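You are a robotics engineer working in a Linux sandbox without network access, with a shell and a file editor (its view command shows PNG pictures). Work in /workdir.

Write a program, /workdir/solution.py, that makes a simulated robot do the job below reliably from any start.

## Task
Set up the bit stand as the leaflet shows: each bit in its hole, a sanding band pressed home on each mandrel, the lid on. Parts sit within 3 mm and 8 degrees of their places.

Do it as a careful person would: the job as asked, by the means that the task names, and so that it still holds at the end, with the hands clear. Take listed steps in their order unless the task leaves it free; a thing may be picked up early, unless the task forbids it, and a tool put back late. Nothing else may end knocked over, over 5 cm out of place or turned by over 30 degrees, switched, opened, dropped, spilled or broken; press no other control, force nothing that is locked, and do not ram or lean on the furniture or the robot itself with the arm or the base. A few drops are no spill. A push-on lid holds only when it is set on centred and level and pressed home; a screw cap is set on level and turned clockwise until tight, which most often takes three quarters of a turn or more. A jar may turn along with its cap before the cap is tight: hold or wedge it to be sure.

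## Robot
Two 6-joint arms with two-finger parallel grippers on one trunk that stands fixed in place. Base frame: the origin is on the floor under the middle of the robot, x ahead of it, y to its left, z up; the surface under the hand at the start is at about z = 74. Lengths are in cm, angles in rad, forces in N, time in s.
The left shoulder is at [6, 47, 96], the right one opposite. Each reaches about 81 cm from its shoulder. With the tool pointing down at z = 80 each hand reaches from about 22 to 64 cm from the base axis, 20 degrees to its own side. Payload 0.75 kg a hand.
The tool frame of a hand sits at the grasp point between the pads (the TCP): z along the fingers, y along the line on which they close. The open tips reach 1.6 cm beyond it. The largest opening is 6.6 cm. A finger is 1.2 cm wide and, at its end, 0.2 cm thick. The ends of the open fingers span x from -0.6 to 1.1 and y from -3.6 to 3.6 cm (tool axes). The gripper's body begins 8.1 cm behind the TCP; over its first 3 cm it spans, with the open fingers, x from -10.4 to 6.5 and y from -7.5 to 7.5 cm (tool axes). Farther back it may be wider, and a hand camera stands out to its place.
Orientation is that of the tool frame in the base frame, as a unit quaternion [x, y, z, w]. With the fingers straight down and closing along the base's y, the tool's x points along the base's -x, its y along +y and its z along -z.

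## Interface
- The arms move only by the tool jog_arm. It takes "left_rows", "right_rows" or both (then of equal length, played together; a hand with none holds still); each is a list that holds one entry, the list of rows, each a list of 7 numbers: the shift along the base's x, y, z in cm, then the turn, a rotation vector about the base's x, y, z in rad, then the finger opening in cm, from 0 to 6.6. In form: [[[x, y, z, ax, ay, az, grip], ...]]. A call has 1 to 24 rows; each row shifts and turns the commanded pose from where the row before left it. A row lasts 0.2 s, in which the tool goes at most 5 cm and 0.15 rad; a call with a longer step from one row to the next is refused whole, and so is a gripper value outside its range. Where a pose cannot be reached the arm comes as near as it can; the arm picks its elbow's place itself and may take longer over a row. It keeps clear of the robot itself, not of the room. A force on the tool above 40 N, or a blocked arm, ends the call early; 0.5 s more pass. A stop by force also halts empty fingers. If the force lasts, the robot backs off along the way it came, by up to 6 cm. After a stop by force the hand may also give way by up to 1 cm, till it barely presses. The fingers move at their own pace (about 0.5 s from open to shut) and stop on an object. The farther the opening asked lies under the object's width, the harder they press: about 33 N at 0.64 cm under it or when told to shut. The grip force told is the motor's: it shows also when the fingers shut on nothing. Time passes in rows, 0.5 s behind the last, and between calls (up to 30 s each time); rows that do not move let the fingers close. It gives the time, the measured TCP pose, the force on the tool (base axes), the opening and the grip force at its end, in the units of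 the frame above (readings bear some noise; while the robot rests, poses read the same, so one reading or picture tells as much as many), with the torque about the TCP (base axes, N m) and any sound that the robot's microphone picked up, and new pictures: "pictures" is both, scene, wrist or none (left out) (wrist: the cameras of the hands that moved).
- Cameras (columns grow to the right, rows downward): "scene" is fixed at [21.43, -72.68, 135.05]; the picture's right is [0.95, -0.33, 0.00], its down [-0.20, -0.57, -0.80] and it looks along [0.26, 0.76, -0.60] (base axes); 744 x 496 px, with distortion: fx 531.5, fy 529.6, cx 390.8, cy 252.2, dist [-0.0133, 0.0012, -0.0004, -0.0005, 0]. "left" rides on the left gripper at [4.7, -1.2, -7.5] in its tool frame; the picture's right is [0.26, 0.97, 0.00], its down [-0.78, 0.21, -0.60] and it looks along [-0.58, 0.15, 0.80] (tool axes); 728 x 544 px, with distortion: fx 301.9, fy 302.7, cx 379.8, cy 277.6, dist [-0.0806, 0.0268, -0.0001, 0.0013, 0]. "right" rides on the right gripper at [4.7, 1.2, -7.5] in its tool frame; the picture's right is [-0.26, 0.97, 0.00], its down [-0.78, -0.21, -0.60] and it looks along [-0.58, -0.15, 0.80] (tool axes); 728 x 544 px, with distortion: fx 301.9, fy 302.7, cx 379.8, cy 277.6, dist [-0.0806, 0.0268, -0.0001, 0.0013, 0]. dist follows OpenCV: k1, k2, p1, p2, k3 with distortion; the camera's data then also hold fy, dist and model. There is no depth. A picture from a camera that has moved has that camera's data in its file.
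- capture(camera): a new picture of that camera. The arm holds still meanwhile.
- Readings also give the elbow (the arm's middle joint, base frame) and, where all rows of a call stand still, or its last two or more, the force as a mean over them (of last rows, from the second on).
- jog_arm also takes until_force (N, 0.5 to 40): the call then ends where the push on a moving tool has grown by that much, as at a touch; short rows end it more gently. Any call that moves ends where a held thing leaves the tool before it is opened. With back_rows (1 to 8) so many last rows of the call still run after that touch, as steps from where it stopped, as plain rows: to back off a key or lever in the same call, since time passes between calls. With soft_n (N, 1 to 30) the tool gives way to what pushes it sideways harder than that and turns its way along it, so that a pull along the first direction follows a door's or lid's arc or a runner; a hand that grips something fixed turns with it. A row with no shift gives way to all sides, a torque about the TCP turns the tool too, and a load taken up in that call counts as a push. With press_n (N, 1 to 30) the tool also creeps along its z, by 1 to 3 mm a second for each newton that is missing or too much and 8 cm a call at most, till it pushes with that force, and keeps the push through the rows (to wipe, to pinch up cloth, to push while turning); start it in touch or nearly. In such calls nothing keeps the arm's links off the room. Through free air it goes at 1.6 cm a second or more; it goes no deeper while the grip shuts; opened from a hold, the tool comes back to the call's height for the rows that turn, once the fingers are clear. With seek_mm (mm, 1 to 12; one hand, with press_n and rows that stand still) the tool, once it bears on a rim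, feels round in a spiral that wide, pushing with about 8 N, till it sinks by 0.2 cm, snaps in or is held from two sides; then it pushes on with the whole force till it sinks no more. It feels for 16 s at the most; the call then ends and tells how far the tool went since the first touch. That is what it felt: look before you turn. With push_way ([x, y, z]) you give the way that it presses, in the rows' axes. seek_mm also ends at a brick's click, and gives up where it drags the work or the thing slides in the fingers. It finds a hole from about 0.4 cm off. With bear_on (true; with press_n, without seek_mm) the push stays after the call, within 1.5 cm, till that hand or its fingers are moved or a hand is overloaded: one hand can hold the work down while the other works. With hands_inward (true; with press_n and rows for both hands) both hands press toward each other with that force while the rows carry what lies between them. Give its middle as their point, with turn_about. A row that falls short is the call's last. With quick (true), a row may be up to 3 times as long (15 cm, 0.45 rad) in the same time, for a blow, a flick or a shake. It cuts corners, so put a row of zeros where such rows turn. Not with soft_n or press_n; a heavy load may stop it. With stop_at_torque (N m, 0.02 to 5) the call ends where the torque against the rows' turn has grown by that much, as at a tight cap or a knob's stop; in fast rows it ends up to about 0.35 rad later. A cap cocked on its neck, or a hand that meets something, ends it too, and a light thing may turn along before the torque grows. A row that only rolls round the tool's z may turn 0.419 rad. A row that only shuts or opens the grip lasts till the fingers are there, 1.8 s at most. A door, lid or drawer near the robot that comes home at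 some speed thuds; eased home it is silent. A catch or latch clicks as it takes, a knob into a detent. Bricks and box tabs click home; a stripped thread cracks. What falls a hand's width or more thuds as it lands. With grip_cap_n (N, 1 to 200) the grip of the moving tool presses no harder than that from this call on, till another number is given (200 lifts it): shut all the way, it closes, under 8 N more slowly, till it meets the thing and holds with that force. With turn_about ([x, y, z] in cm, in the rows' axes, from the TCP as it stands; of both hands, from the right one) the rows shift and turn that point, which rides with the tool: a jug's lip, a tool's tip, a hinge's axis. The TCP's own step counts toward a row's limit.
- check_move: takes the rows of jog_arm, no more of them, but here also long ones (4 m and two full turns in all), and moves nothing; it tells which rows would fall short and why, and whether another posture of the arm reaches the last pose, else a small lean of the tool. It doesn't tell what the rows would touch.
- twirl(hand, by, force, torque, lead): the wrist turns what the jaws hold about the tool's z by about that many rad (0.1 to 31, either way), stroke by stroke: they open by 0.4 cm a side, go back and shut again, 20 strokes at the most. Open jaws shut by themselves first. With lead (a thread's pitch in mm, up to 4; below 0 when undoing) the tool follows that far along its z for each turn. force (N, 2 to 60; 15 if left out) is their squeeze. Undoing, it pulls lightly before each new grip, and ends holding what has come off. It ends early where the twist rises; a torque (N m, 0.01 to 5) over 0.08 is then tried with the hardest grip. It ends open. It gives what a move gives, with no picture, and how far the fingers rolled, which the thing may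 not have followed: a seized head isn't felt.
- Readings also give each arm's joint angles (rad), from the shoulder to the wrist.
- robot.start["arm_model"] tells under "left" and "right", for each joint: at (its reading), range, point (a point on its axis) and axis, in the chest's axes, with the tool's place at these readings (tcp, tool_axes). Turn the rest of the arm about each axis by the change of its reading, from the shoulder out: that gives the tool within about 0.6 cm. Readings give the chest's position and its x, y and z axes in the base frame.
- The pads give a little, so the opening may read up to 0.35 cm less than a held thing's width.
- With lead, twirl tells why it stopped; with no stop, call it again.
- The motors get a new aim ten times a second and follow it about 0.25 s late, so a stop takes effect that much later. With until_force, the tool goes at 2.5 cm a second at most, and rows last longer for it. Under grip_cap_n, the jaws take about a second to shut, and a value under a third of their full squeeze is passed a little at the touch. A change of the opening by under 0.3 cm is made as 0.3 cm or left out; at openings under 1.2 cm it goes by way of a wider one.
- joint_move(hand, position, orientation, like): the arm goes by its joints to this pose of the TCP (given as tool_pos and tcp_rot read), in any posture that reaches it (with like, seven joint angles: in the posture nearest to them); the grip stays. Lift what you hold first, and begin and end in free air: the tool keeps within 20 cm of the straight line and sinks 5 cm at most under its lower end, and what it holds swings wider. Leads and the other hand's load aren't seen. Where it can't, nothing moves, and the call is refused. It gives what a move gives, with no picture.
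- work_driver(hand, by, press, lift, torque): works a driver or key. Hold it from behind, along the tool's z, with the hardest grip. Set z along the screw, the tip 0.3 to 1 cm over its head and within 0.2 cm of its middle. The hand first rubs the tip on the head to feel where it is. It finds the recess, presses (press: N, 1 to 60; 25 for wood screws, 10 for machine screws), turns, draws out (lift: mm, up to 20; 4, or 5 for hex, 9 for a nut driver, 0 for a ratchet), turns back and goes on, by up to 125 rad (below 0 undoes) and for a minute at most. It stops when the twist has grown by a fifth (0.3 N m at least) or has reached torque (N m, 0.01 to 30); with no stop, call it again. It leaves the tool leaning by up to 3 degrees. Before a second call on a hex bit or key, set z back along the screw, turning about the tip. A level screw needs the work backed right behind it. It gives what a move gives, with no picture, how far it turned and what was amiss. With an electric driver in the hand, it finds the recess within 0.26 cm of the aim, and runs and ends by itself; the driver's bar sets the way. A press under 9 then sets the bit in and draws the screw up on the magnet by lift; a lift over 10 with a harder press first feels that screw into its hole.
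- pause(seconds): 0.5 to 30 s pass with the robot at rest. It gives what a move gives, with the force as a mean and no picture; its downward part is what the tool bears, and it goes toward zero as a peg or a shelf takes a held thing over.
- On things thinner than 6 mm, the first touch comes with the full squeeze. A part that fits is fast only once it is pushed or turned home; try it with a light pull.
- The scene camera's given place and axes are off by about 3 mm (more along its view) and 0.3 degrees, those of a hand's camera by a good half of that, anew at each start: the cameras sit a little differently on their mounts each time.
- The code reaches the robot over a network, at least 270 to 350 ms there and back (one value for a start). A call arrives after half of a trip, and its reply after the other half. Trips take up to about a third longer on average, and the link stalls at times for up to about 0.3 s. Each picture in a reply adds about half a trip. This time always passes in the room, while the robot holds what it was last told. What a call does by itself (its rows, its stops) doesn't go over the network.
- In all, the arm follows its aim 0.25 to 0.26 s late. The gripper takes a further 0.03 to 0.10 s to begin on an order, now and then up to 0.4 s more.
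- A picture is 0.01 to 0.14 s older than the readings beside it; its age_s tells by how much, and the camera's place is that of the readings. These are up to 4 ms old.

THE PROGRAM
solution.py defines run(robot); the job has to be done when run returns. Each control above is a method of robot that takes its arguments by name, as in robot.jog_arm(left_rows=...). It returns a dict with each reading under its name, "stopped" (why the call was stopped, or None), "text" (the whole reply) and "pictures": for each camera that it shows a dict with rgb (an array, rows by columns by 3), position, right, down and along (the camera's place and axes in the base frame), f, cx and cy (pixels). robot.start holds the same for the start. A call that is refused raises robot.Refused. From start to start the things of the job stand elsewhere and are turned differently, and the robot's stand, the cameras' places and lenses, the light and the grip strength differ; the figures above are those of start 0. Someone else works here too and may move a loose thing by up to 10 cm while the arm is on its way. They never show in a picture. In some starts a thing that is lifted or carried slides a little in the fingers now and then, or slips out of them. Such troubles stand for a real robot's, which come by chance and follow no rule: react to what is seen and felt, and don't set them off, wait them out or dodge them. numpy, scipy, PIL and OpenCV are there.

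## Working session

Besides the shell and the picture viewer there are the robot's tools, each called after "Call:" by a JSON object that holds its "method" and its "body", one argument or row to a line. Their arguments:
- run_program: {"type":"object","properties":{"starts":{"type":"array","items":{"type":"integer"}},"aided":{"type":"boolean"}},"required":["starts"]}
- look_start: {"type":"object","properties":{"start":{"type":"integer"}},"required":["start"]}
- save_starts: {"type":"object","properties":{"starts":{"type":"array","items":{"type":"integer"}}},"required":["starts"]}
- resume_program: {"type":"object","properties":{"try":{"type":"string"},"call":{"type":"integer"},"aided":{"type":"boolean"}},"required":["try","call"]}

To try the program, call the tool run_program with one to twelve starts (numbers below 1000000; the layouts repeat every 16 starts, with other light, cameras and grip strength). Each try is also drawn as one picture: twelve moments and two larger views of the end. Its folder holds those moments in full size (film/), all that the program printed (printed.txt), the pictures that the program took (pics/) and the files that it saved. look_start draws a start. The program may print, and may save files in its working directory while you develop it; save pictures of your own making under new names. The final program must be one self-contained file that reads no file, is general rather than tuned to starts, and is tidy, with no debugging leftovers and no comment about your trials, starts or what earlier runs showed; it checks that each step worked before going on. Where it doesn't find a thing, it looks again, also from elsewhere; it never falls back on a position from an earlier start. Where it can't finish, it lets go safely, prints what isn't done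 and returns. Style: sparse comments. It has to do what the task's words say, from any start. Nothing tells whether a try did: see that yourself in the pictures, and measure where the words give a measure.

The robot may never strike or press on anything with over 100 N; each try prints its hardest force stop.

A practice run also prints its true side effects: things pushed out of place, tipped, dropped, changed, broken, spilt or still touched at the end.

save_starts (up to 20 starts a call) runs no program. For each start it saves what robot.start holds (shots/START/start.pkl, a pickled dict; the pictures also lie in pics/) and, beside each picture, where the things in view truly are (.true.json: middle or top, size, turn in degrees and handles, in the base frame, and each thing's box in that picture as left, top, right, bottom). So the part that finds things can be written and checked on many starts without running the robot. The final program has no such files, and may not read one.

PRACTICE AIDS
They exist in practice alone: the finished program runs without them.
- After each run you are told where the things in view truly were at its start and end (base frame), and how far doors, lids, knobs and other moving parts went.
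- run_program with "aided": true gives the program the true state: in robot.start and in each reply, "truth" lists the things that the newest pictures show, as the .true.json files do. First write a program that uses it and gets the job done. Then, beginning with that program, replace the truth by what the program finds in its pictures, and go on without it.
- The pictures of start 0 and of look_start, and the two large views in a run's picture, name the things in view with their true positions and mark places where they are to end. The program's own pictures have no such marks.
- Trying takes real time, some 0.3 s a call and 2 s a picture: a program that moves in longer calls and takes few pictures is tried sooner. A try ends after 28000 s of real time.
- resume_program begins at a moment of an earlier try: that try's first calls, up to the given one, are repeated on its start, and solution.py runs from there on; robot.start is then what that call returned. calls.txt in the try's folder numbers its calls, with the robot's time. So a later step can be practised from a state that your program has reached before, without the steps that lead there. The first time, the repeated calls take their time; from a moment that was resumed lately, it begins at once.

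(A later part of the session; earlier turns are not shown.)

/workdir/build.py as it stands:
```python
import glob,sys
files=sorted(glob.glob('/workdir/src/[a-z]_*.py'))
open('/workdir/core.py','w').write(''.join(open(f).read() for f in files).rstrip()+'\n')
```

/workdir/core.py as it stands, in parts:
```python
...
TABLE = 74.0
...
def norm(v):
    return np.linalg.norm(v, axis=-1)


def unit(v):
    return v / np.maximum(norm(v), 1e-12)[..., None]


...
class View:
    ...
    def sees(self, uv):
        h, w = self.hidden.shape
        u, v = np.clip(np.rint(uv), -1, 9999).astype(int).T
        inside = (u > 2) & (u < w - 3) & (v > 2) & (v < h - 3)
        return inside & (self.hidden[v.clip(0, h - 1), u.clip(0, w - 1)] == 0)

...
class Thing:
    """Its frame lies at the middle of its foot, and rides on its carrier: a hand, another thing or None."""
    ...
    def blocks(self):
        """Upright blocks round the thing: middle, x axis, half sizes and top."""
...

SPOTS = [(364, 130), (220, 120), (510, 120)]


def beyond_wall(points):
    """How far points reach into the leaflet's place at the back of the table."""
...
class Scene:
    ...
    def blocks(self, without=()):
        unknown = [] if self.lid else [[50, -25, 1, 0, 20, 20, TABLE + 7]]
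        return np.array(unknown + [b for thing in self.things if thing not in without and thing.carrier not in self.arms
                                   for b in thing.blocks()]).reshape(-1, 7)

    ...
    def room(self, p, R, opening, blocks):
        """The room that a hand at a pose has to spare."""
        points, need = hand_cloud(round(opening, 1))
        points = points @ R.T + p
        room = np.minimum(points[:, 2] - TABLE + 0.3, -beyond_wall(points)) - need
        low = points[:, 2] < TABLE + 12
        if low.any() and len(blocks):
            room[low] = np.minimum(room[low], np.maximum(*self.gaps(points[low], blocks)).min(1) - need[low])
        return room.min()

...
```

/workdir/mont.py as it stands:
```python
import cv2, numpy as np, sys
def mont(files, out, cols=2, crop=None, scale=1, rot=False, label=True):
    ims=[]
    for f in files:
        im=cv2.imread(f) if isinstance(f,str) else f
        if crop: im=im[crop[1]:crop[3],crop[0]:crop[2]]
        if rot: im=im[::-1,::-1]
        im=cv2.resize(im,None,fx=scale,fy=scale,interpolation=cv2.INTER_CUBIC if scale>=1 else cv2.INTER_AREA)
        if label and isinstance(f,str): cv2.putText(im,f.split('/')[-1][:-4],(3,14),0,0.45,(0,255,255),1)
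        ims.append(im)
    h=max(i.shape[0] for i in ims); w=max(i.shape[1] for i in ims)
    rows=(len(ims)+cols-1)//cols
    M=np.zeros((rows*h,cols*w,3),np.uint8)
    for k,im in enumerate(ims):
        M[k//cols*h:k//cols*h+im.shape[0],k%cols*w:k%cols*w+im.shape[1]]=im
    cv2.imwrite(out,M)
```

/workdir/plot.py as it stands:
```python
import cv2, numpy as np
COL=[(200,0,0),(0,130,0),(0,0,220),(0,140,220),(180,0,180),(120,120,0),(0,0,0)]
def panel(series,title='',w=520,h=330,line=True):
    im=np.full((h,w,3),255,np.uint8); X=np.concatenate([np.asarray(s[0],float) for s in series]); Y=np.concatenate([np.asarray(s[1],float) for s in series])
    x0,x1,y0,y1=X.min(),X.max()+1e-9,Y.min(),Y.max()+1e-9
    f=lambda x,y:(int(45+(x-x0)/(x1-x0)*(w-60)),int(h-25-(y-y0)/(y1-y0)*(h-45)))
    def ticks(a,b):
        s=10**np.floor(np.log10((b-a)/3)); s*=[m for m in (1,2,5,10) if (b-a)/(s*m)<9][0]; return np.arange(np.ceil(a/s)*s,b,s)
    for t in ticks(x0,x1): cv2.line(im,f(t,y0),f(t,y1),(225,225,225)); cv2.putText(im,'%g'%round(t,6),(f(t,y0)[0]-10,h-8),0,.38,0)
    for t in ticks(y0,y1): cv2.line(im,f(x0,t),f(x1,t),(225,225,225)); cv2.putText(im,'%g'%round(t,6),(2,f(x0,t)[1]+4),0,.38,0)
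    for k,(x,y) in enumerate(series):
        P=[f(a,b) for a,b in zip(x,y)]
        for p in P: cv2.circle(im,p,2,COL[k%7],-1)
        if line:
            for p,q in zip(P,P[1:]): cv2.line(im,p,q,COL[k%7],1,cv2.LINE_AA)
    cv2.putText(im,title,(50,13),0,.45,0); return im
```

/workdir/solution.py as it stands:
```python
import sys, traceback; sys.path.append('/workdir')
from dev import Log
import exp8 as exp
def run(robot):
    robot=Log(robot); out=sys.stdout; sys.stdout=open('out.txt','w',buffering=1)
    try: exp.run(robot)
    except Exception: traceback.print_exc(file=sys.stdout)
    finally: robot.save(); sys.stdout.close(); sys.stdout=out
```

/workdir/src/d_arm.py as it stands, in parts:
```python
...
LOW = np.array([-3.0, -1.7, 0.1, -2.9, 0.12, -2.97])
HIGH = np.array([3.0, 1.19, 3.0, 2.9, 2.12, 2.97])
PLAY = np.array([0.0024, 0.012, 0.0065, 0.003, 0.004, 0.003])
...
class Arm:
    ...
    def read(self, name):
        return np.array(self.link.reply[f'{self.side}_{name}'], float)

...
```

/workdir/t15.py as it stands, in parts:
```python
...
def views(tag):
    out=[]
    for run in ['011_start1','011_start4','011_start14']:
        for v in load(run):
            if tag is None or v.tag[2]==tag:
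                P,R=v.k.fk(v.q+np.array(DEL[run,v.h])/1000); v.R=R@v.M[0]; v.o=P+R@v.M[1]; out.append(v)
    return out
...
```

```bash
cd /workdir && python - <<'E'
s=open('src/g_scene.py').read()
s=s.replace('''        unknown = [] if self.lid else [[50, -25, 1, 0, 20, 20, TABLE + 7]]
        return np.array(unknown + [b for thing in self.things if thing not in without and thing.carrier not in self.arms
                                   for b in thing.blocks()]).reshape(-1, 7)''','''        fixed = [PEDESTAL] if self.lid else [PEDESTAL, UNSEEN]
        return np.array(fixed + [b for thing in self.things if thing not in without and thing.carrier not in self.arms
                                 for b in thing.blocks()])''')
s=s.replace('''SPOTS = [(364, 130), (220, 120), (510, 120)]
''','''SPOTS = [(364, 130), (220, 120), (510, 120)]
PEDESTAL = [0, 0, 1, 0, 18.2, 70, 85]
UNSEEN = [50, -25, 1, 0, 20, 20, TABLE + 7]
''')
s=s.replace('''        if low.any() and len(blocks):''','''        if low.any():''')
open('src/g_scene.py','w').write(s)
s=open('src/d_arm.py').read()
s=s.replace("HIGH = np.array([3.0, 1.19, 3.0,","HIGH = np.array([3.0, 1.19, 2.65,")
open('src/d_arm.py','w').write(s)
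E
python build.py; sed -i 's/import exp8 as exp/import exp7 as exp/' solution.py
cat > sv.py <<'E'
from core import *
import pickle,glob,dbg
from mont import mont
np.set_printoptions(precision=2,suppress=True,linewidth=200)
def load(s):
    f=sorted(glob.glob(f'runs/*_start{s}/views.pkl'))[-1]
    V,P=pickle.load(open(f,'rb'))
    for v in V: v.rgb=v.rgb.astype(np.float32)
    T={}; 
    for v in V[::-1]:
        for t in v.truth: T.setdefault(t['name'],t)
    return V,P,T
def img(v,g=1): return (255*np.clip(v.rgb/255,0,1)**g).astype(np.uint8)[::-1,::-1,::-1].copy()
E
python - <<'E'
from sv import *
V,P,T=load(0); mont([img(v) for v in V[:6]],'v/a.png',3,scale=.75)
E
```

```text
(no output)
```

View /workdir/v/a.png

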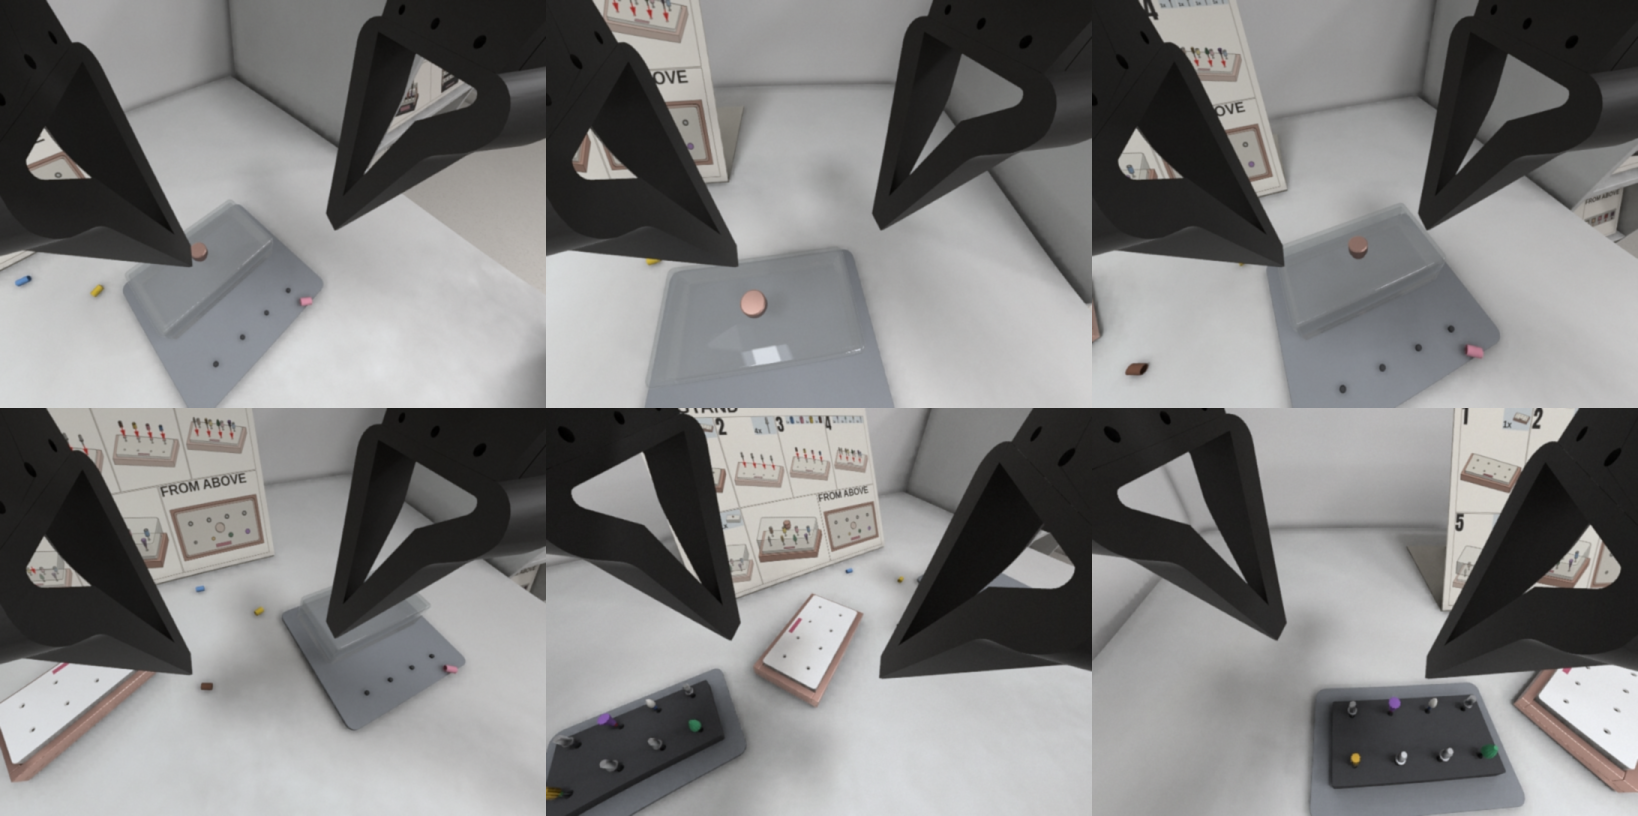

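Call:
{"method": "run_program", "body": {
  "starts": [1,7,8,9,10,11,12,13,14,15],
  "aided": true
}}

```text
start 1: the program ran to its end; ended at 279 s after 80 calls; force stops 0; side effects: none; picture: runs/024_start1/film.png
truly, at the start (base frame, cm): bit stand base middle [45.7, 3.4, 75.3], turned 119.0 degrees; ceramic flame bit middle [52.6, 30.5, 77.1], turned -84.0 degrees; carbide barrel bit middle [47.8, 37.2, 77.0], turned -84.0 degrees; silicone polisher bit middle [48.9, 26.5, 77.2], turned -84.0 degrees; nylon brush bit middle [52.1, 34.1, 77.1], turned -84.0 degrees; band mandrel middle [48.2, 33.6, 77.0], turned -84.0 degrees; band mandrel middle [48.6, 30.1, 77.0], turned -84.0 degrees; band mandrel middle [51.8, 37.6, 77.0], turned -84.0 degrees; band mandrel middle [53.0, 26.9, 77.0], turned -84.0 degrees; bit stand lid middle [53.6, -24.8, 77.7], turned 75.0 degrees; brown sanding band middle [57.4, -7.3, 74.4], turned 48.0 degrees; yellow sanding band middle [45.9, -9.4, 74.4], turned 26.0 degrees; pink sanding band middle [33.9, -7.6, 74.4], turned -2.0 degrees; blue sanding band middle [30.9, -34.2, 74.4], turned -70.0 degrees; band board middle [51.0, -21.8, 74.6], turned -90.0 degrees; bit board middle [50.4, 32.1, 75.2], turned -84.0 degrees
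truly, at the end (base frame, cm): bit stand base middle [45.7, 3.4, 75.3], turned 119.0 degrees; ceramic flame bit middle [52.6, 30.5, 77.1], turned -84.0 degrees; carbide barrel bit middle [47.8, 37.2, 77.0], turned -84.0 degrees; silicone polisher bit middle [48.9, 26.5, 77.2], turned -84.0 degrees; nylon brush bit middle [52.1, 34.1, 77.1], turned -84.0 degrees; band mandrel middle [48.2, 33.7, 77.0], turned -84.0 degrees; band mandrel middle [48.6, 30.1, 77.0], turned -84.0 degrees; band mandrel middle [51.8, 37.6, 77.0], turned -84.0 degrees; band mandrel middle [53.0, 26.9, 77.0], turned -84.0 degrees; bit stand lid middle [53.6, -24.8, 77.7], turned 75.0 degrees; brown sanding band middle [57.4, -7.3, 74.4], turned 48.0 degrees; yellow sanding band middle [45.9, -9.4, 74.4], turned 26.0 degrees; pink sanding band middle [33.9, -7.6, 74.4], turned -2.0 degrees; blue sanding band middle [30.9, -34.2, 74.4], turned -70.0 degrees; bit board middle [50.4, 32.1, 75.2], turned -84.0 degrees; band board middle [51.0, -21.8, 74.6], turned -90.0 degrees

start 7: the program ran to its end; ended at 286 s after 83 calls; force stops 0; side effects: none; picture: runs/024_start7/film.png
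truly, at the start (base frame, cm): bit stand base middle [46.6, 13.7, 75.3], turned 139.0 degrees; ceramic flame bit middle [51.3, 33.9, 77.1], turned -97.0 degrees; carbide barrel bit middle [48.1, 41.5, 77.0], turned -97.0 degrees; silicone polisher bit middle [46.8, 30.9, 77.2], turned -97.0 degrees; nylon brush bit middle [51.7, 37.6, 77.1], turned -97.0 degrees; band mandrel middle [47.7, 38.0, 77.0], turned -97.0 degrees; band mandrel middle [47.3, 34.4, 77.0], turned -97.0 degrees; band mandrel middle [52.1, 41.1, 77.0], turned -97.0 degrees; band mandrel middle [50.9, 30.4, 77.0], turned -97.0 degrees; bit stand lid middle [53.4, -22.2, 77.7], turned -62.0 degrees; brown sanding band middle [58.0, 7.2, 74.4], turned -76.0 degrees; yellow sanding band middle [50.2, -1.1, 74.4], turned -91.0 degrees; pink sanding band middle [50.4, 1.8, 74.4], turned 8.0 degrees; blue sanding band middle [54.5, 0.8, 74.4], turned -159.0 degrees; bit board middle [49.5, 35.9, 75.2], turned -97.0 degrees; band board middle [48.7, -17.1, 74.6], turned -92.0 degrees
truly, at the end (base frame, cm): bit stand base middle [46.6, 13.7, 75.3], turned 139.0 degrees; ceramic flame bit middle [51.3, 33.9, 77.1], turned -97.0 degrees; carbide barrel bit middle [48.2, 41.6, 77.0], turned -94.0 degrees; silicone polisher bit middle [46.9, 30.8, 77.1], turned -97.0 degrees; nylon brush bit middle [51.7, 37.5, 77.1], turned -97.0 degrees; band mandrel middle [47.8, 38.0, 77.0], turned -97.0 degrees; band mandrel middle [47.4, 34.4, 77.0], turned -97.0 degrees; band mandrel middle [52.2, 41.1, 77.0], turned -97.0 degrees; band mandrel middle [50.9, 30.3, 77.0], turned -97.0 degrees; bit stand lid middle [53.4, -22.2, 77.7], turned -62.0 degrees; brown sanding band middle [58.0, 7.2, 74.4], turned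 -76.0 degrees; yellow sanding band middle [50.2, -1.1, 74.4], turned -91.0 degrees; pink sanding band middle [50.4, 1.8, 74.4], turned 8.0 degrees; blue sanding band middle [54.5, 0.8, 74.4], turned -159.0 degrees; bit board middle [49.6, 35.9, 75.2], turned -97.0 degrees; band board middle [48.7, -17.1, 74.6], turned -92.0 degrees

start 8: the program ran to its end; ended at 282 s after 80 calls; force stops 0; side effects: none; picture: runs/024_start8/film.png
truly, at the start (base frame, cm): bit stand base middle [51.9, 15.9, 75.3], turned 145.0 degrees; ceramic flame bit middle [55.0, 34.8, 77.1], turned -96.0 degrees; silicone polisher bit middle [50.6, 31.7, 77.2], turned -96.0 degrees; nylon brush bit middle [55.4, 38.4, 77.1], turned -96.0 degrees; band mandrel middle [51.4, 38.8, 77.0], turned -96.0 degrees; band mandrel middle [51.1, 35.2, 77.0], turned -96.0 degrees; band mandrel middle [55.8, 42.0, 77.0], turned -96.0 degrees; band mandrel middle [54.7, 31.2, 77.0], turned -96.0 degrees; bit stand lid middle [54.1, -13.8, 77.7], turned 72.0 degrees; brown sanding band middle [55.3, 4.1, 74.4], turned 74.0 degrees; yellow sanding band middle [43.3, -1.4, 74.4], turned 123.0 degrees; pink sanding band middle [46.0, -19.2, 75.2], turned -109.0 degrees; blue sanding band middle [49.8, 0.1, 74.4], turned -86.0 degrees; band board middle [51.0, -16.8, 74.6], turned -90.0 degrees; bit board middle [53.2, 36.8, 75.2], turned -96.0 degrees
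truly, at the end (base frame, cm): bit stand base middle [51.9, 15.9, 75.3], turned 145.0 degrees; ceramic flame bit middle [55.0, 34.8, 77.1], turned -96.0 degrees; silicone polisher bit middle [50.6, 31.7, 77.2], turned -96.0 degrees; nylon brush bit middle [55.4, 38.4, 77.1], turned -96.0 degrees; band mandrel middle [51.4, 38.8, 77.0], turned -96.0 degrees; band mandrel middle [51.1, 35.2, 77.0], turned -96.0 degrees; band mandrel middle [55.8, 42.0, 77.0], turned -96.0 degrees; band mandrel middle [54.7, 31.2, 77.0], turned -96.0 degrees; bit stand lid middle [54.1, -13.8, 77.7], turned 72.0 degrees; brown sanding band middle [55.3, 4.1, 74.4], turned 74.0 degrees; yellow sanding band middle [43.3, -1.4, 74.4], turned 123.0 degrees; pink sanding band middle [46.0, -19.2, 75.2], turned -109.0 degrees; blue sanding band middle [49.8, 0.1, 74.4], turned -86.0 degrees; bit board middle [53.2, 36.8, 75.2], turned -96.0 degrees; band board middle [51.0, -16.8, 74.6], turned -90.0 degrees; bit stand leaflet middle [76.2, 13.6, 87.3], turned -88.0 degrees

start 9: the program ran to its end; ended at 285 s after 80 calls; force stops 0; side effects: none; picture: runs/024_start9/film.png
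truly, at the start (base frame, cm): bit stand base middle [51.7, 1.0, 75.3], turned -164.0 degrees; ceramic flame bit middle [52.8, 24.9, 77.1], turned -92.0 degrees; carbide barrel bit middle [49.0, 32.2, 77.0], turned -92.0 degrees; silicone polisher bit middle [48.6, 21.5, 77.2], turned -92.0 degrees; nylon brush bit middle [52.8, 28.5, 77.1], turned -92.0 degrees; band mandrel middle [48.9, 28.6, 77.0], turned -92.0 degrees; band mandrel middle [48.8, 25.0, 77.0], turned -92.0 degrees; band mandrel middle [53.0, 32.1, 77.0], turned -92.0 degrees; band mandrel middle [52.7, 21.3, 77.0], turned -92.0 degrees; bit stand lid middle [53.6, -27.5, 77.7], turned -89.0 degrees; brown sanding band middle [60.0, -14.3, 74.4], turned 28.0 degrees; yellow sanding band middle [40.6, 16.8, 74.4], turned 99.0 degrees; pink sanding band middle [63.4, -33.1, 74.4], turned 139.0 degrees; blue sanding band middle [55.2, -8.6, 74.4], turned 145.0 degrees; band board middle [50.6, -27.5, 74.6], turned -89.0 degrees; bit board middle [50.8, 26.8, 75.2], turned -92.0 degrees
truly, at the end (base frame, cm): bit stand base middle [51.7, 1.0, 75.3], turned -164.0 degrees; ceramic flame bit middle [52.8, 24.9, 77.1], turned -92.0 degrees; carbide barrel bit middle [49.0, 32.2, 77.0], turned -92.0 degrees; silicone polisher bit middle [48.6, 21.5, 77.2], turned -92.0 degrees; nylon brush bit middle [52.8, 28.5, 77.1], turned -92.0 degrees; band mandrel middle [48.9, 28.6, 77.0], turned -92.0 degrees; band mandrel middle [48.8, 25.0, 77.0], turned -92.0 degrees; band mandrel middle [53.0, 32.1, 77.0], turned -92.0 degrees; band mandrel middle [52.7, 21.3, 77.0], turned -92.0 degrees; bit stand lid middle [53.6, -27.5, 77.7], turned -89.0 degrees; brown sanding band middle [60.0, -14.3, 74.4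], turned 28.0 degrees; yellow sanding band middle [40.6, 16.8, 74.4], turned 99.0 degrees; pink sanding band middle [63.4, -33.1, 74.4], turned 139.0 degrees; blue sanding band middle [55.2, -8.6, 74.4], turned 145.0 degrees; bit board middle [50.8, 26.8, 75.2], turned -92.0 degrees; band board middle [50.6, -27.5, 74.6], turned -89.0 degrees

start 10: the program ran to its end; ended at 272 s after 79 calls; force stops 0; side effects: none; picture: runs/024_start10/film.png
truly, at the start (base frame, cm): bit stand base middle [51.6, 4.3, 75.3], turned 58.0 degrees; ceramic flame bit middle [52.3, 25.6, 77.1], turned -89.0 degrees; silicone polisher bit middle [48.3, 22.0, 77.2], turned -89.0 degrees; nylon brush bit middle [52.2, 29.3, 77.1], turned -89.0 degrees; band mandrel middle [48.2, 29.1, 77.0], turned -89.0 degrees; band mandrel middle [48.3, 25.5, 77.0], turned -89.0 degrees; band mandrel middle [52.1, 32.8, 77.0], turned -89.0 degrees; band mandrel middle [52.4, 22.0, 77.0], turned -89.0 degrees; bit stand lid middle [47.1, -33.0, 77.6], turned 179.0 degrees; brown sanding band middle [42.1, -11.3, 74.4], turned 123.0 degrees; yellow sanding band middle [37.8, -18.7, 74.4], turned -124.0 degrees; pink sanding band middle [57.2, -7.3, 74.4], turned -80.0 degrees; blue sanding band middle [41.0, -2.6, 74.4], turned -77.0 degrees; bit board middle [50.3, 27.4, 75.2], turned -89.0 degrees; band board middle [52.2, -26.8, 74.6], turned -94.0 degrees; bit stand leaflet middle [74.2, 4.6, 87.3], turned -93.0 degrees
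truly, at the end (base frame, cm): bit stand base middle [51.6, 4.3, 75.3], turned 58.0 degrees; ceramic flame bit middle [52.3, 25.6, 77.1], turned -89.0 degrees; silicone polisher bit middle [48.3, 22.0, 77.2], turned -89.0 degrees; nylon brush bit middle [52.2, 29.3, 77.1], turned -89.0 degrees; band mandrel middle [48.2, 29.1, 77.0], turned -89.0 degrees; band mandrel middle [48.3, 25.5, 77.0], turned -89.0 degrees; band mandrel middle [52.1, 32.8, 77.0], turned -89.0 degrees; band mandrel middle [52.4, 22.0, 77.0], turned -89.0 degrees; bit stand lid middle [47.1, -33.0, 77.6], turned 179.0 degrees; brown sanding band middle [42.1, -11.3, 74.4], turned 123.0 degrees; pink sanding band middle [57.2, -7.3, 74.4], turned -80.0 degrees; blue sanding band middle [41.0, -2.6, 74.4], turned -77.0 degrees; bit board middle [50.3, 27.4, 75.2], turned -89.0 degrees; band board middle [52.2, -26.8, 74.6], turned -94.0 degrees; bit stand leaflet middle [74.2, 4.6, 87.3], turned -93.0 degrees; press-on nail case middle [37.3, -27.0, 49.5], turned 0.0 degrees

start 11: the program ran to its end; ended at 273 s after 81 calls; force stops 0; side effects: none; picture: runs/024_start11/film.png
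truly, at the start (base frame, cm): bit stand base middle [46.8, 11.3, 75.3], turned -92.0 degrees; ceramic flame bit middle [53.0, 29.8, 77.1], turned -81.0 degrees; carbide barrel bit middle [47.9, 36.3, 77.0], turned -81.0 degrees; silicone polisher bit middle [49.6, 25.6, 77.2], turned -81.0 degrees; nylon brush bit middle [52.4, 33.4, 77.1], turned -81.0 degrees; band mandrel middle [48.5, 32.7, 77.0], turned -81.0 degrees; band mandrel middle [49.1, 29.2, 77.0], turned -81.0 degrees; band mandrel middle [51.9, 36.9, 77.0], turned -81.0 degrees; band mandrel middle [53.6, 26.2, 77.0], turned -81.0 degrees; bit stand lid middle [53.2, -27.9, 77.7], turned 77.0 degrees; brown sanding band middle [50.3, -6.4, 74.4], turned -155.0 degrees; yellow sanding band middle [55.5, 13.3, 74.4], turned 96.0 degrees; pink sanding band middle [46.9, -6.3, 74.4], turned -55.0 degrees; blue sanding band middle [45.5, -12.9, 74.4], turned -23.0 degrees; bit board middle [50.8, 31.2, 75.2], turned -81.0 degrees; band board middle [48.7, -26.3, 74.6], turned -89.0 degrees
truly, at the end (base frame, cm): bit stand base middle [46.8, 11.3, 75.3], turned -92.0 degrees; ceramic flame bit middle [53.0, 29.8, 77.1], turned -81.0 degrees; silicone polisher bit middle [49.6, 25.6, 77.2], turned -81.0 degrees; nylon brush bit middle [52.4, 33.4, 77.1], turned -81.0 degrees; band mandrel middle [48.5, 32.7, 77.0], turned -81.0 degrees; band mandrel middle [49.1, 29.2, 77.0], turned -81.0 degrees; band mandrel middle [51.9, 36.9, 77.0], turned -81.0 degrees; band mandrel middle [53.6, 26.2, 77.0], turned -81.0 degrees; bit stand lid middle [53.2, -27.9, 77.7], turned 77.0 degrees; brown sanding band middle [50.3, -6.4, 74.4], turned -155.0 degrees; yellow sanding band middle [55.5, 13.3, 74.4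], turned 96.0 degrees; pink sanding band middle [46.9, -6.3, 74.4], turned -55.0 degrees; blue sanding band middle [45.5, -12.9, 74.4], turned -23.0 degrees; bit board middle [50.8, 31.2, 75.2], turned -81.0 degrees; band board middle [48.7, -26.3, 74.6], turned -89.0 degrees; bit stand leaflet middle [74.1, 9.7, 87.3], turned -97.0 degrees

start 12: the program ran to its end; ended at 249 s after 76 calls; force stops 0; side effects: none; picture: runs/024_start12/film.png
truly, at the start (base frame, cm): bit stand base middle [51.1, 0.0, 75.3], turned -96.0 degrees; ceramic flame bit middle [51.6, 30.1, 77.1], turned -87.0 degrees; carbide barrel bit middle [47.3, 37.1, 77.0], turned -87.0 degrees; silicone polisher bit middle [47.8, 26.3, 77.2], turned -87.0 degrees; nylon brush bit middle [51.4, 33.7, 77.1], turned -87.0 degrees; band mandrel middle [47.5, 33.5, 77.0], turned -87.0 degrees; band mandrel middle [47.6, 29.9, 77.0], turned -87.0 degrees; band mandrel middle [51.3, 37.3, 77.0], turned -87.0 degrees; band mandrel middle [51.8, 26.5, 77.0], turned -87.0 degrees; bit stand lid middle [55.5, -25.7, 77.7], turned 165.0 degrees; brown sanding band middle [59.7, -4.6, 74.4], turned -137.0 degrees; yellow sanding band middle [54.1, 14.9, 74.4], turned -15.0 degrees; pink sanding band middle [34.8, -31.0, 74.4], turned 125.0 degrees; blue sanding band middle [30.9, -37.9, 74.4], turned -155.0 degrees; bit board middle [49.6, 31.8, 75.2], turned -87.0 degrees; band board middle [51.0, -21.8, 74.6], turned -90.0 degrees
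truly, at the end (base frame, cm): bit stand base middle [51.1, 0.0, 75.3], turned -96.0 degrees; ceramic flame bit middle [51.6, 30.1, 77.1], turned -87.0 degrees; carbide barrel bit middle [47.3, 37.1, 77.0], turned -87.0 degrees; silicone polisher bit middle [47.8, 26.3, 77.2], turned -87.0 degrees; nylon brush bit middle [51.4, 33.7, 77.1], turned -87.0 degrees; band mandrel middle [47.5, 33.5, 77.0], turned -87.0 degrees; band mandrel middle [47.6, 29.9, 77.0], turned -87.0 degrees; band mandrel middle [51.3, 37.3, 77.0], turned -87.0 degrees; band mandrel middle [51.8, 26.5, 77.0], turned -87.0 degrees; bit stand lid middle [55.5, -25.7, 77.7], turned 165.0 degrees; brown sanding band middle [59.7, -4.6, 74.4], turned -137.0 degrees; yellow sanding band middle [54.1, 14.9, 74.4], turned -15.0 degrees; pink sanding band middle [34.8, -31.0, 74.4], turned 125.0 degrees; blue sanding band middle [30.9, -37.9, 74.4], turned -155.0 degrees; bit board middle [49.6, 31.8, 75.2], turned -87.0 degrees; band board middle [51.0, -21.8, 74.6], turned -90.0 degrees

start 13: the program ran to its end; ended at 255 s after 75 calls; force stops 0; side effects: none; picture: runs/024_start13/film.png
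truly, at the start (base frame, cm): bit stand base middle [48.9, 5.2, 75.3], turned 37.0 degrees; ceramic flame bit middle [54.2, 25.0, 77.1], turned -86.0 degrees; silicone polisher bit middle [50.4, 21.1, 77.2], turned -86.0 degrees; nylon brush bit middle [53.8, 28.6, 77.1], turned -86.0 degrees; band mandrel middle [49.9, 28.3, 77.0], turned -86.0 degrees; band mandrel middle [50.2, 24.7, 77.0], turned -86.0 degrees; band mandrel middle [53.6, 32.2, 77.0], turned -86.0 degrees; band mandrel middle [54.5, 21.4, 77.0], turned -86.0 degrees; bit stand lid middle [55.2, -33.1, 77.7], turned 103.0 degrees; brown sanding band middle [50.2, -7.3, 74.4], turned 3.0 degrees; yellow sanding band middle [33.1, -17.6, 74.4], turned 8.0 degrees; pink sanding band middle [60.4, -8.5, 74.4], turned 17.0 degrees; blue sanding band middle [36.5, -36.0, 74.4], turned -180.0 degrees; bit board middle [52.0, 26.6, 75.2], turned -86.0 degrees; band board middle [52.7, -27.9, 74.6], turned -94.0 degrees
truly, at the end (base frame, cm): bit stand base middle [48.9, 5.2, 75.3], turned 37.0 degrees; ceramic flame bit middle [54.2, 25.0, 77.1], turned -86.0 degrees; silicone polisher bit middle [50.4, 21.1, 77.2], turned -86.0 degrees; nylon brush bit middle [53.8, 28.6, 77.1], turned -86.0 degrees; band mandrel middle [49.9, 28.3, 77.0], turned -86.0 degrees; band mandrel middle [50.2, 24.7, 77.0], turned -86.0 degrees; band mandrel middle [53.6, 32.2, 77.0], turned -86.0 degrees; band mandrel middle [54.5, 21.4, 77.0], turned -86.0 degrees; bit stand lid middle [55.2, -33.1, 77.7], turned 103.0 degrees; brown sanding band middle [50.2, -7.3, 74.4], turned 3.0 degrees; yellow sanding band middle [33.1, -17.6, 74.4], turned 8.0 degrees; pink sanding band middle [60.4, -8.5, 74.4], turned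 17.0 degrees; blue sanding band middle [36.5, -36.0, 74.4], turned -180.0 degrees; bit board middle [52.0, 26.6, 75.2], turned -86.0 degrees; band board middle [52.7, -27.9, 74.6], turned -94.0 degrees; bit stand leaflet middle [75.1, 4.3, 87.3], turned -84.0 degrees

start 14: the program ran to its end; ended at 257 s after 76 calls; force stops 0; side effects: none; picture: runs/024_start14/film.png
truly, at the start (base frame, cm): bit stand base middle [48.9, 0.5, 75.3], turned 7.0 degrees; ceramic flame bit middle [51.1, 24.6, 77.1], turned -90.0 degrees; carbide barrel bit middle [47.1, 31.9, 77.0], turned -90.0 degrees; silicone polisher bit middle [47.0, 21.1, 77.2], turned -90.0 degrees; nylon brush bit middle [51.0, 28.3, 77.1], turned -90.0 degrees; band mandrel middle [47.1, 28.3, 77.0], turned -90.0 degrees; band mandrel middle [47.1, 24.7, 77.0], turned -90.0 degrees; band mandrel middle [51.1, 31.8, 77.0], turned -90.0 degrees; band mandrel middle [51.1, 21.0, 77.0], turned -90.0 degrees; bit stand lid middle [53.7, -26.8, 77.7], turned -89.0 degrees; brown sanding band middle [48.0, -10.4, 74.4], turned -33.0 degrees; pink sanding band middle [39.7, -14.9, 74.4], turned 84.0 degrees; blue sanding band middle [42.1, -11.9, 74.4], turned -117.0 degrees; bit board middle [49.1, 26.4, 75.2], turned -90.0 degrees; band board middle [50.7, -26.9, 74.6], turned -89.0 degrees
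truly, at the end (base frame, cm): bit stand base middle [48.9, 0.5, 75.3], turned 7.0 degrees; ceramic flame bit middle [51.1, 24.6, 77.1], turned -90.0 degrees; carbide barrel bit middle [47.1, 31.9, 77.0], turned -90.0 degrees; silicone polisher bit middle [47.0, 21.1, 77.2], turned -90.0 degrees; nylon brush bit middle [51.0, 28.3, 77.1], turned -91.0 degrees; band mandrel middle [47.1, 28.3, 77.0], turned -90.0 degrees; band mandrel middle [47.1, 24.7, 77.0], turned -90.0 degrees; band mandrel middle [51.1, 31.8, 77.0], turned -90.0 degrees; band mandrel middle [51.1, 21.0, 77.0], turned -90.0 degrees; bit stand lid middle [53.7, -26.8, 77.7], turned -89.0 degrees; brown sanding band middle [48.0, -10.4, 74.4], turned -33.0 degrees; yellow sanding band middle [49.9, -38.6, 74.4], turned -15.0 degrees; pink sanding band middle [39.7, -14.9, 74.4], turned 84.0 degrees; blue sanding band middle [42.1, -11.9, 74.4], turned -117.0 degrees; bit board middle [49.1, 26.4, 75.2], turned -90.0 degrees; band board middle [50.7, -26.9, 74.6], turned -89.0 degrees

start 15: the program ran to its end; ended at 281 s after 79 calls; force stops 0; side effects: none; picture: runs/024_start15/film.png
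truly, at the start (base frame, cm): bit stand base middle [51.1, 8.8, 75.3], turned -124.0 degrees; ceramic flame bit middle [53.0, 29.9, 77.1], turned -92.0 degrees; carbide barrel bit middle [49.3, 37.3, 77.0], turned -92.0 degrees; silicone polisher bit middle [48.8, 26.5, 77.2], turned -92.0 degrees; nylon brush bit middle [53.1, 33.6, 77.1], turned -92.0 degrees; band mandrel middle [49.1, 33.7, 77.0], turned -92.0 degrees; band mandrel middle [49.0, 30.1, 77.0], turned -92.0 degrees; band mandrel middle [53.3, 37.1, 77.0], turned -92.0 degrees; band mandrel middle [52.9, 26.3, 77.0], turned -92.0 degrees; bit stand lid middle [48.0, -20.4, 77.7], turned 15.0 degrees; brown sanding band middle [47.9, -3.3, 74.4], turned -78.0 degrees; yellow sanding band middle [32.5, -31.6, 74.4], turned -58.0 degrees; pink sanding band middle [46.0, -7.0, 74.4], turned 72.0 degrees; blue sanding band middle [51.7, -40.1, 74.4], turned -135.0 degrees; band board middle [49.1, -22.3, 74.6], turned -90.0 degrees; bit board middle [51.1, 31.8, 75.2], turned -92.0 degrees
truly, at the end (base frame, cm): bit stand base middle [51.1, 8.8, 75.3], turned -124.0 degrees; ceramic flame bit middle [53.0, 29.9, 77.1], turned -92.0 degrees; silicone polisher bit middle [48.8, 26.5, 77.2], turned -92.0 degrees; nylon brush bit middle [53.1, 33.6, 77.1], turned -92.0 degrees; band mandrel middle [49.1, 33.7, 77.0], turned -92.0 degrees; band mandrel middle [49.0, 30.1, 77.0], turned -92.0 degrees; band mandrel middle [53.3, 37.1, 77.0], turned -92.0 degrees; band mandrel middle [52.9, 26.3, 77.0], turned -92.0 degrees; bit stand lid middle [48.0, -20.4, 77.7], turned 15.0 degrees; brown sanding band middle [47.9, -3.3, 74.4], turned -78.0 degrees; yellow sanding band middle [32.5, -31.6, 74.4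], turned -58.0 degrees; pink sanding band middle [46.0, -7.0, 74.4], turned 72.0 degrees; blue sanding band middle [51.7, -40.1, 74.4], turned -135.0 degrees; bit board middle [51.1, 31.8, 75.2], turned -92.0 degrees; band board middle [49.1, -22.3, 74.6], turned -90.0 degrees; bit stand leaflet middle [77.1, 5.8, 87.3], turned -83.0 degrees
```

```bash
cd /workdir && for s in 1 7 8 9 10 11 12 13 14 15; do echo == $s $(tail -n 3 runs/024_start$s/out.txt | cut -c1-150); done
```

```text
== 1 base [-0.43 -0.24] 0.1 board [-0.57 -0.25] 180.5 tray [-0.6 -0.25] 180.4
== 7 base [-0.11 -0.6 ] -0.2 board [ 0.02 -0.6 ] 179.6 tray [-1.88 -1.56] 89.2
== 8 base [0.26 0.14] 0.0 board [0.25 0.12] 180.5 tray [-0.79 -0.98] 269.8
== 9 base [0.2 0.05] -0.3 board [0.22 0.03] 180.0 tray [0.3 0. ] 179.6
== 10 base [0.04 0.25] -0.3 board [-0.03 0.27] 180.5 tray [0.39 0.3 ] 180.2
== 11 base [0.2 0.63] -0.0 board [0.26 0.72] 179.8 tray [0.36 0.51] 179.7
== 12 base [0.21 0.99] 1.5 board [-0.71 0.94] 181.0 tray [0.39 0.85] 181.7
== 13 base [-0.01 0.03] -0.2 board [0.13 0.05] 180.4 tray [0.13 0.12] 179.8
== 14 base [-0.74 0.09] -0.0 board [-0.49 0.22] 179.2 tray [-0.67 0.03] 180.1
== 15 base [-0.65 0.9 ] 1.1 board [-0.97 0.97] 181.1 tray [0.06 0.84] 180.8
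```

```bash
cd /workdir && cat > t23.py <<'E'
from sv import *
rows=[]
for s in range(16):
    V,P,T=load(s); d=P['base'][0]-[*T['bit stand base']['centre'][:2],TABLE]; row=[]
    for name in ['brown sanding band','yellow sanding band','pink sanding band','blue sanding band','bit stand lid']:
        c=np.array(T[name]['centre'])+d
        if 'lid' in name: c[2]+=2.4
        vs=[(norm(c-v.o),k) for k,v in enumerate(V[:6]) if v.sees(v.pix(c[None]))[0] and unit(c-v.o)@v.R[:,2]>.55]
        for j in range(2):
            if j<len(vs):
                v=V[sorted(vs)[j][1]]; u=v.pix(c); im=cv2.getRectSubPix(v.rgb,(36,36),tuple(map(float,u)))
                row.append(cv2.resize(np.clip(im,0,255).astype(np.uint8)[::-1,::-1,::-1],None,fx=2,fy=2,interpolation=cv2.INTER_CUBIC))
            else: row.append(np.zeros((72,72,3),np.uint8))
    rows.append(np.hstack(row))
cv2.imwrite('v/a.png',np.hstack([np.vstack(rows[:8]),np.vstack(rows[8:])]))
E
python t23.py
```

```text
(no output)
```

View /workdir/v/a.png

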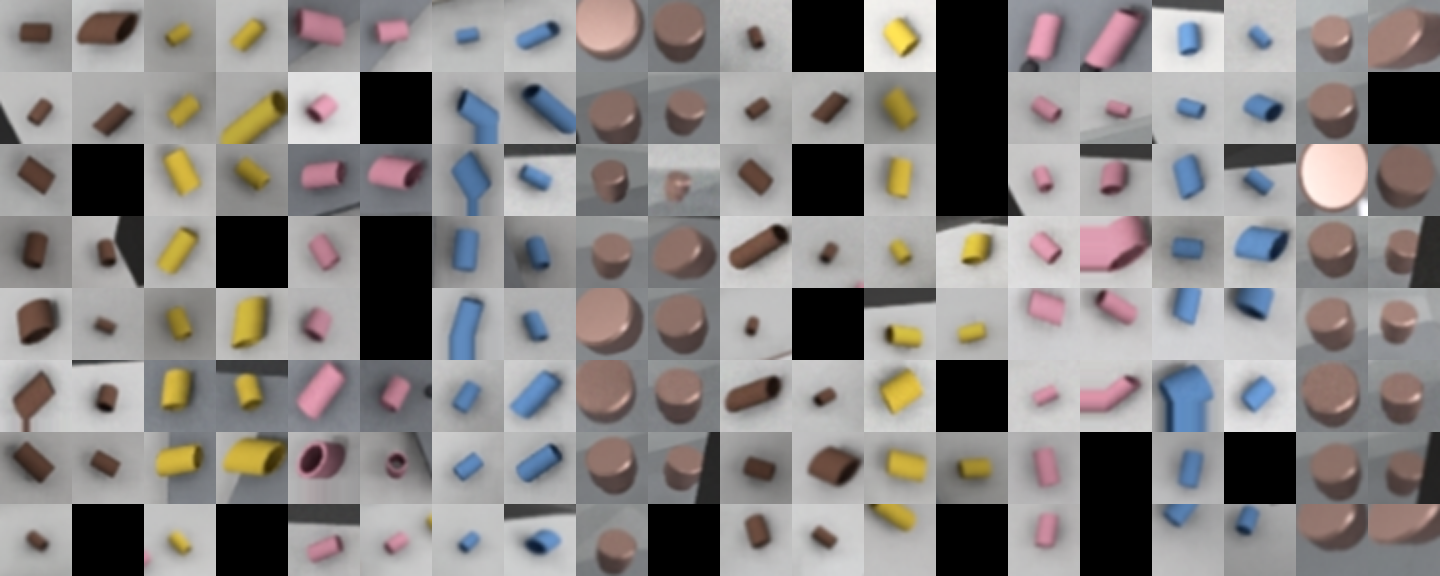

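```bash
cd /workdir && cat > t24.py <<'E'
from sv import *
import plot
C={}; W=[]
NAMES={'band mandrel':'mandrel','ceramic flame bit':'flame','carbide barrel bit':'carbide','silicone polisher bit':'polisher','nylon brush bit':'brush'}
for s in range(16):
    V,P,T=load(s); d=P['base'][0]-[*T['bit stand base']['centre'][:2],TABLE]
    for k,v in enumerate(V):
        L=np.log(v.rgb+10); ch=L[...,[0,2]]-L[...,1:2]; g=v.rgb.mean(-1); white=np.percentile(g[v.hidden==0],70)
        W.append([*np.median(ch[(g>white*.9)&(v.hidden==0)],0),white])
        for name in ['brown sanding band','yellow sanding band','pink sanding band','blue sanding band','bit stand lid']:
            c=np.array(T[name]['centre'])+d
            if 'lid' in name: c[2]+=2.4
            if not(v.sees(v.pix(c[None]))[0] and unit(c-v.o)@v.R[:,2]>.55 and norm(c-v.o)<45): continue
            u=np.rint(v.pix(c)).astype(int); sl=np.s_[max(u[1]-12,0):u[1]+12,max(u[0]-12,0):u[0]+12]
            m=norm(ch[sl]); top=m>0.7*np.percentile(m,98)
            C.setdefault(name,[]).append([*np.median(ch[sl][top],0),np.median(g[sl][top])/white])
W=np.array(W); print(W.mean(0),W.std(0),W.min(0),W.max(0))
for k,c in C.items(): c=np.array(c); print(k,len(c),np.median(c,0),np.percentile(c,5,0),np.percentile(c,95,0))
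cv2.imwrite('v/a.png',plot.panel([(np.array(c)[:,0],np.array(c)[:,1]) for c in C.values()],line=False,w=700,h=600))
E
python t24.py
```

```text
[  0.    -0.   187.36] [ 0.    0.   15.33] [ -0.    -0.02 150.33] [  0.01   0.01 230.5 ]
yellow sanding band 39 [ 0.14 -0.89  0.72] [ 0.11 -0.95  0.59] [ 0.15 -0.8   0.84]
pink sanding band 46 [0.34 0.11 0.79] [0.3  0.09 0.31] [0.4  0.13 0.91]
blue sanding band 47 [-0.32  0.29  0.67] [-0.35  0.27  0.4 ] [-0.28  0.3   0.75]
bit stand lid 36 [ 0.2  -0.06  0.66] [ 0.19 -0.07  0.58] [ 0.21 -0.05  0.87]
brown sanding band 41 [ 0.29 -0.15  0.37] [ 0.24 -0.17  0.29] [ 0.31 -0.12  0.45]
```

View /workdir/v/a.png

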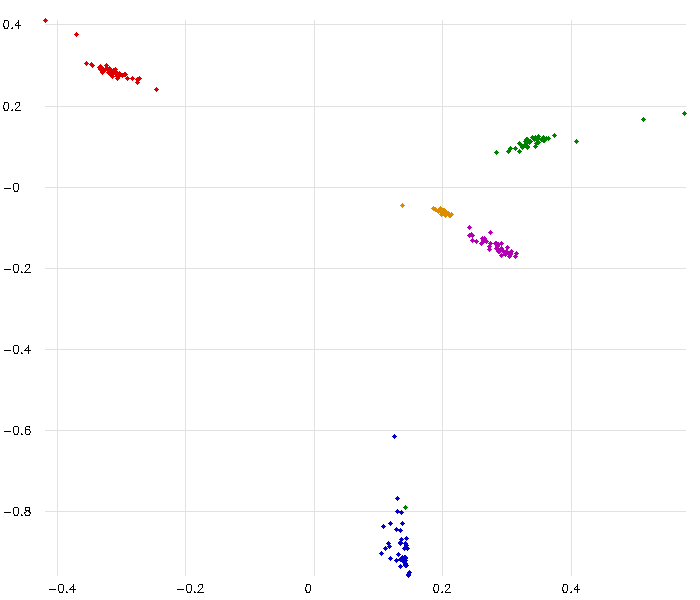

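```bash
cd /workdir && cat > t25.py <<'E'
from sv import *
NAMES={'band mandrel':'mandrel','ceramic flame bit':'flame','carbide barrel bit':'carbide','silicone polisher bit':'polisher','nylon brush bit':'brush'}
rows=[]
for s in (0,3,5,8,10,13):
    V,P,T=load(s); B=Thing('board',*P['board'])
    for v in V[6:8]:
        row=[]
        for sl in SLOTS:
            u=v.pix(B.at(sl,4)); im=cv2.getRectSubPix(v.rgb,(60,60),tuple(map(float,u)))
            row.append(cv2.resize((255*np.clip(im/255,0,1)**.7).astype(np.uint8)[::-1,::-1,::-1],None,fx=1.6,fy=1.6,interpolation=cv2.INTER_CUBIC))
        rows.append(np.hstack(row))
cv2.imwrite('v/a.png',np.hstack([np.vstack(rows[:6]),np.vstack(rows[6:])]))
E
python t25.py
```

```text
(no output)
```

View /workdir/v/a.png

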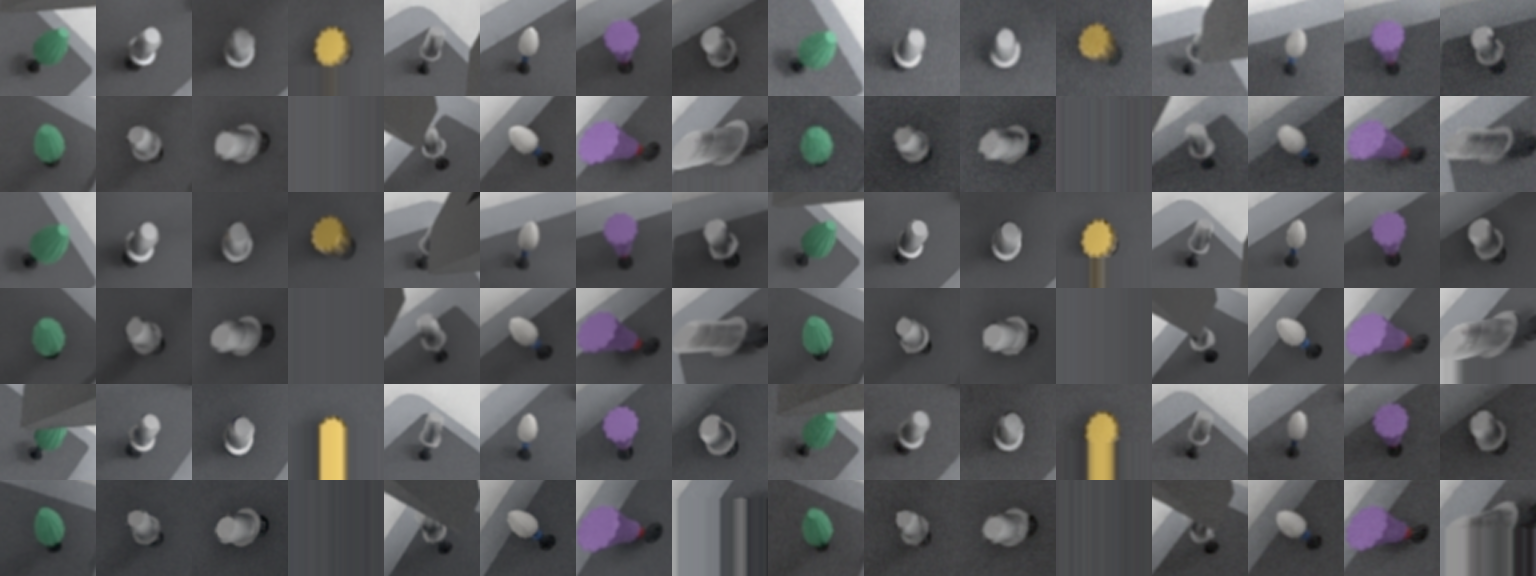

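```bash
cd /workdir && cat > t26.py <<'E'
from sv import *
ims=[]
for s,k in ((10,1),(10,2),(13,1),(2,2),(12,1),(15,2)):
    V,P,T=load(s); v=V[k]; t=T['bit stand lid']; d=P['tray'][0]-[*T['band board']['centre'][:2],TABLE]
    c=np.array(t['centre'])+d; u=v.pix(c)
    im=cv2.getRectSubPix(v.rgb,(300,240),tuple(map(float,u)))
    im=np.clip((im-70)*1.8,0,255).astype(np.uint8)[::-1,::-1,::-1]
    ims.append(cv2.resize(im,None,fx=1.8,fy=1.8,interpolation=cv2.INTER_CUBIC))
mont(ims,'v/a.png',3)
E
python t26.py
```

```text
(no output)
```

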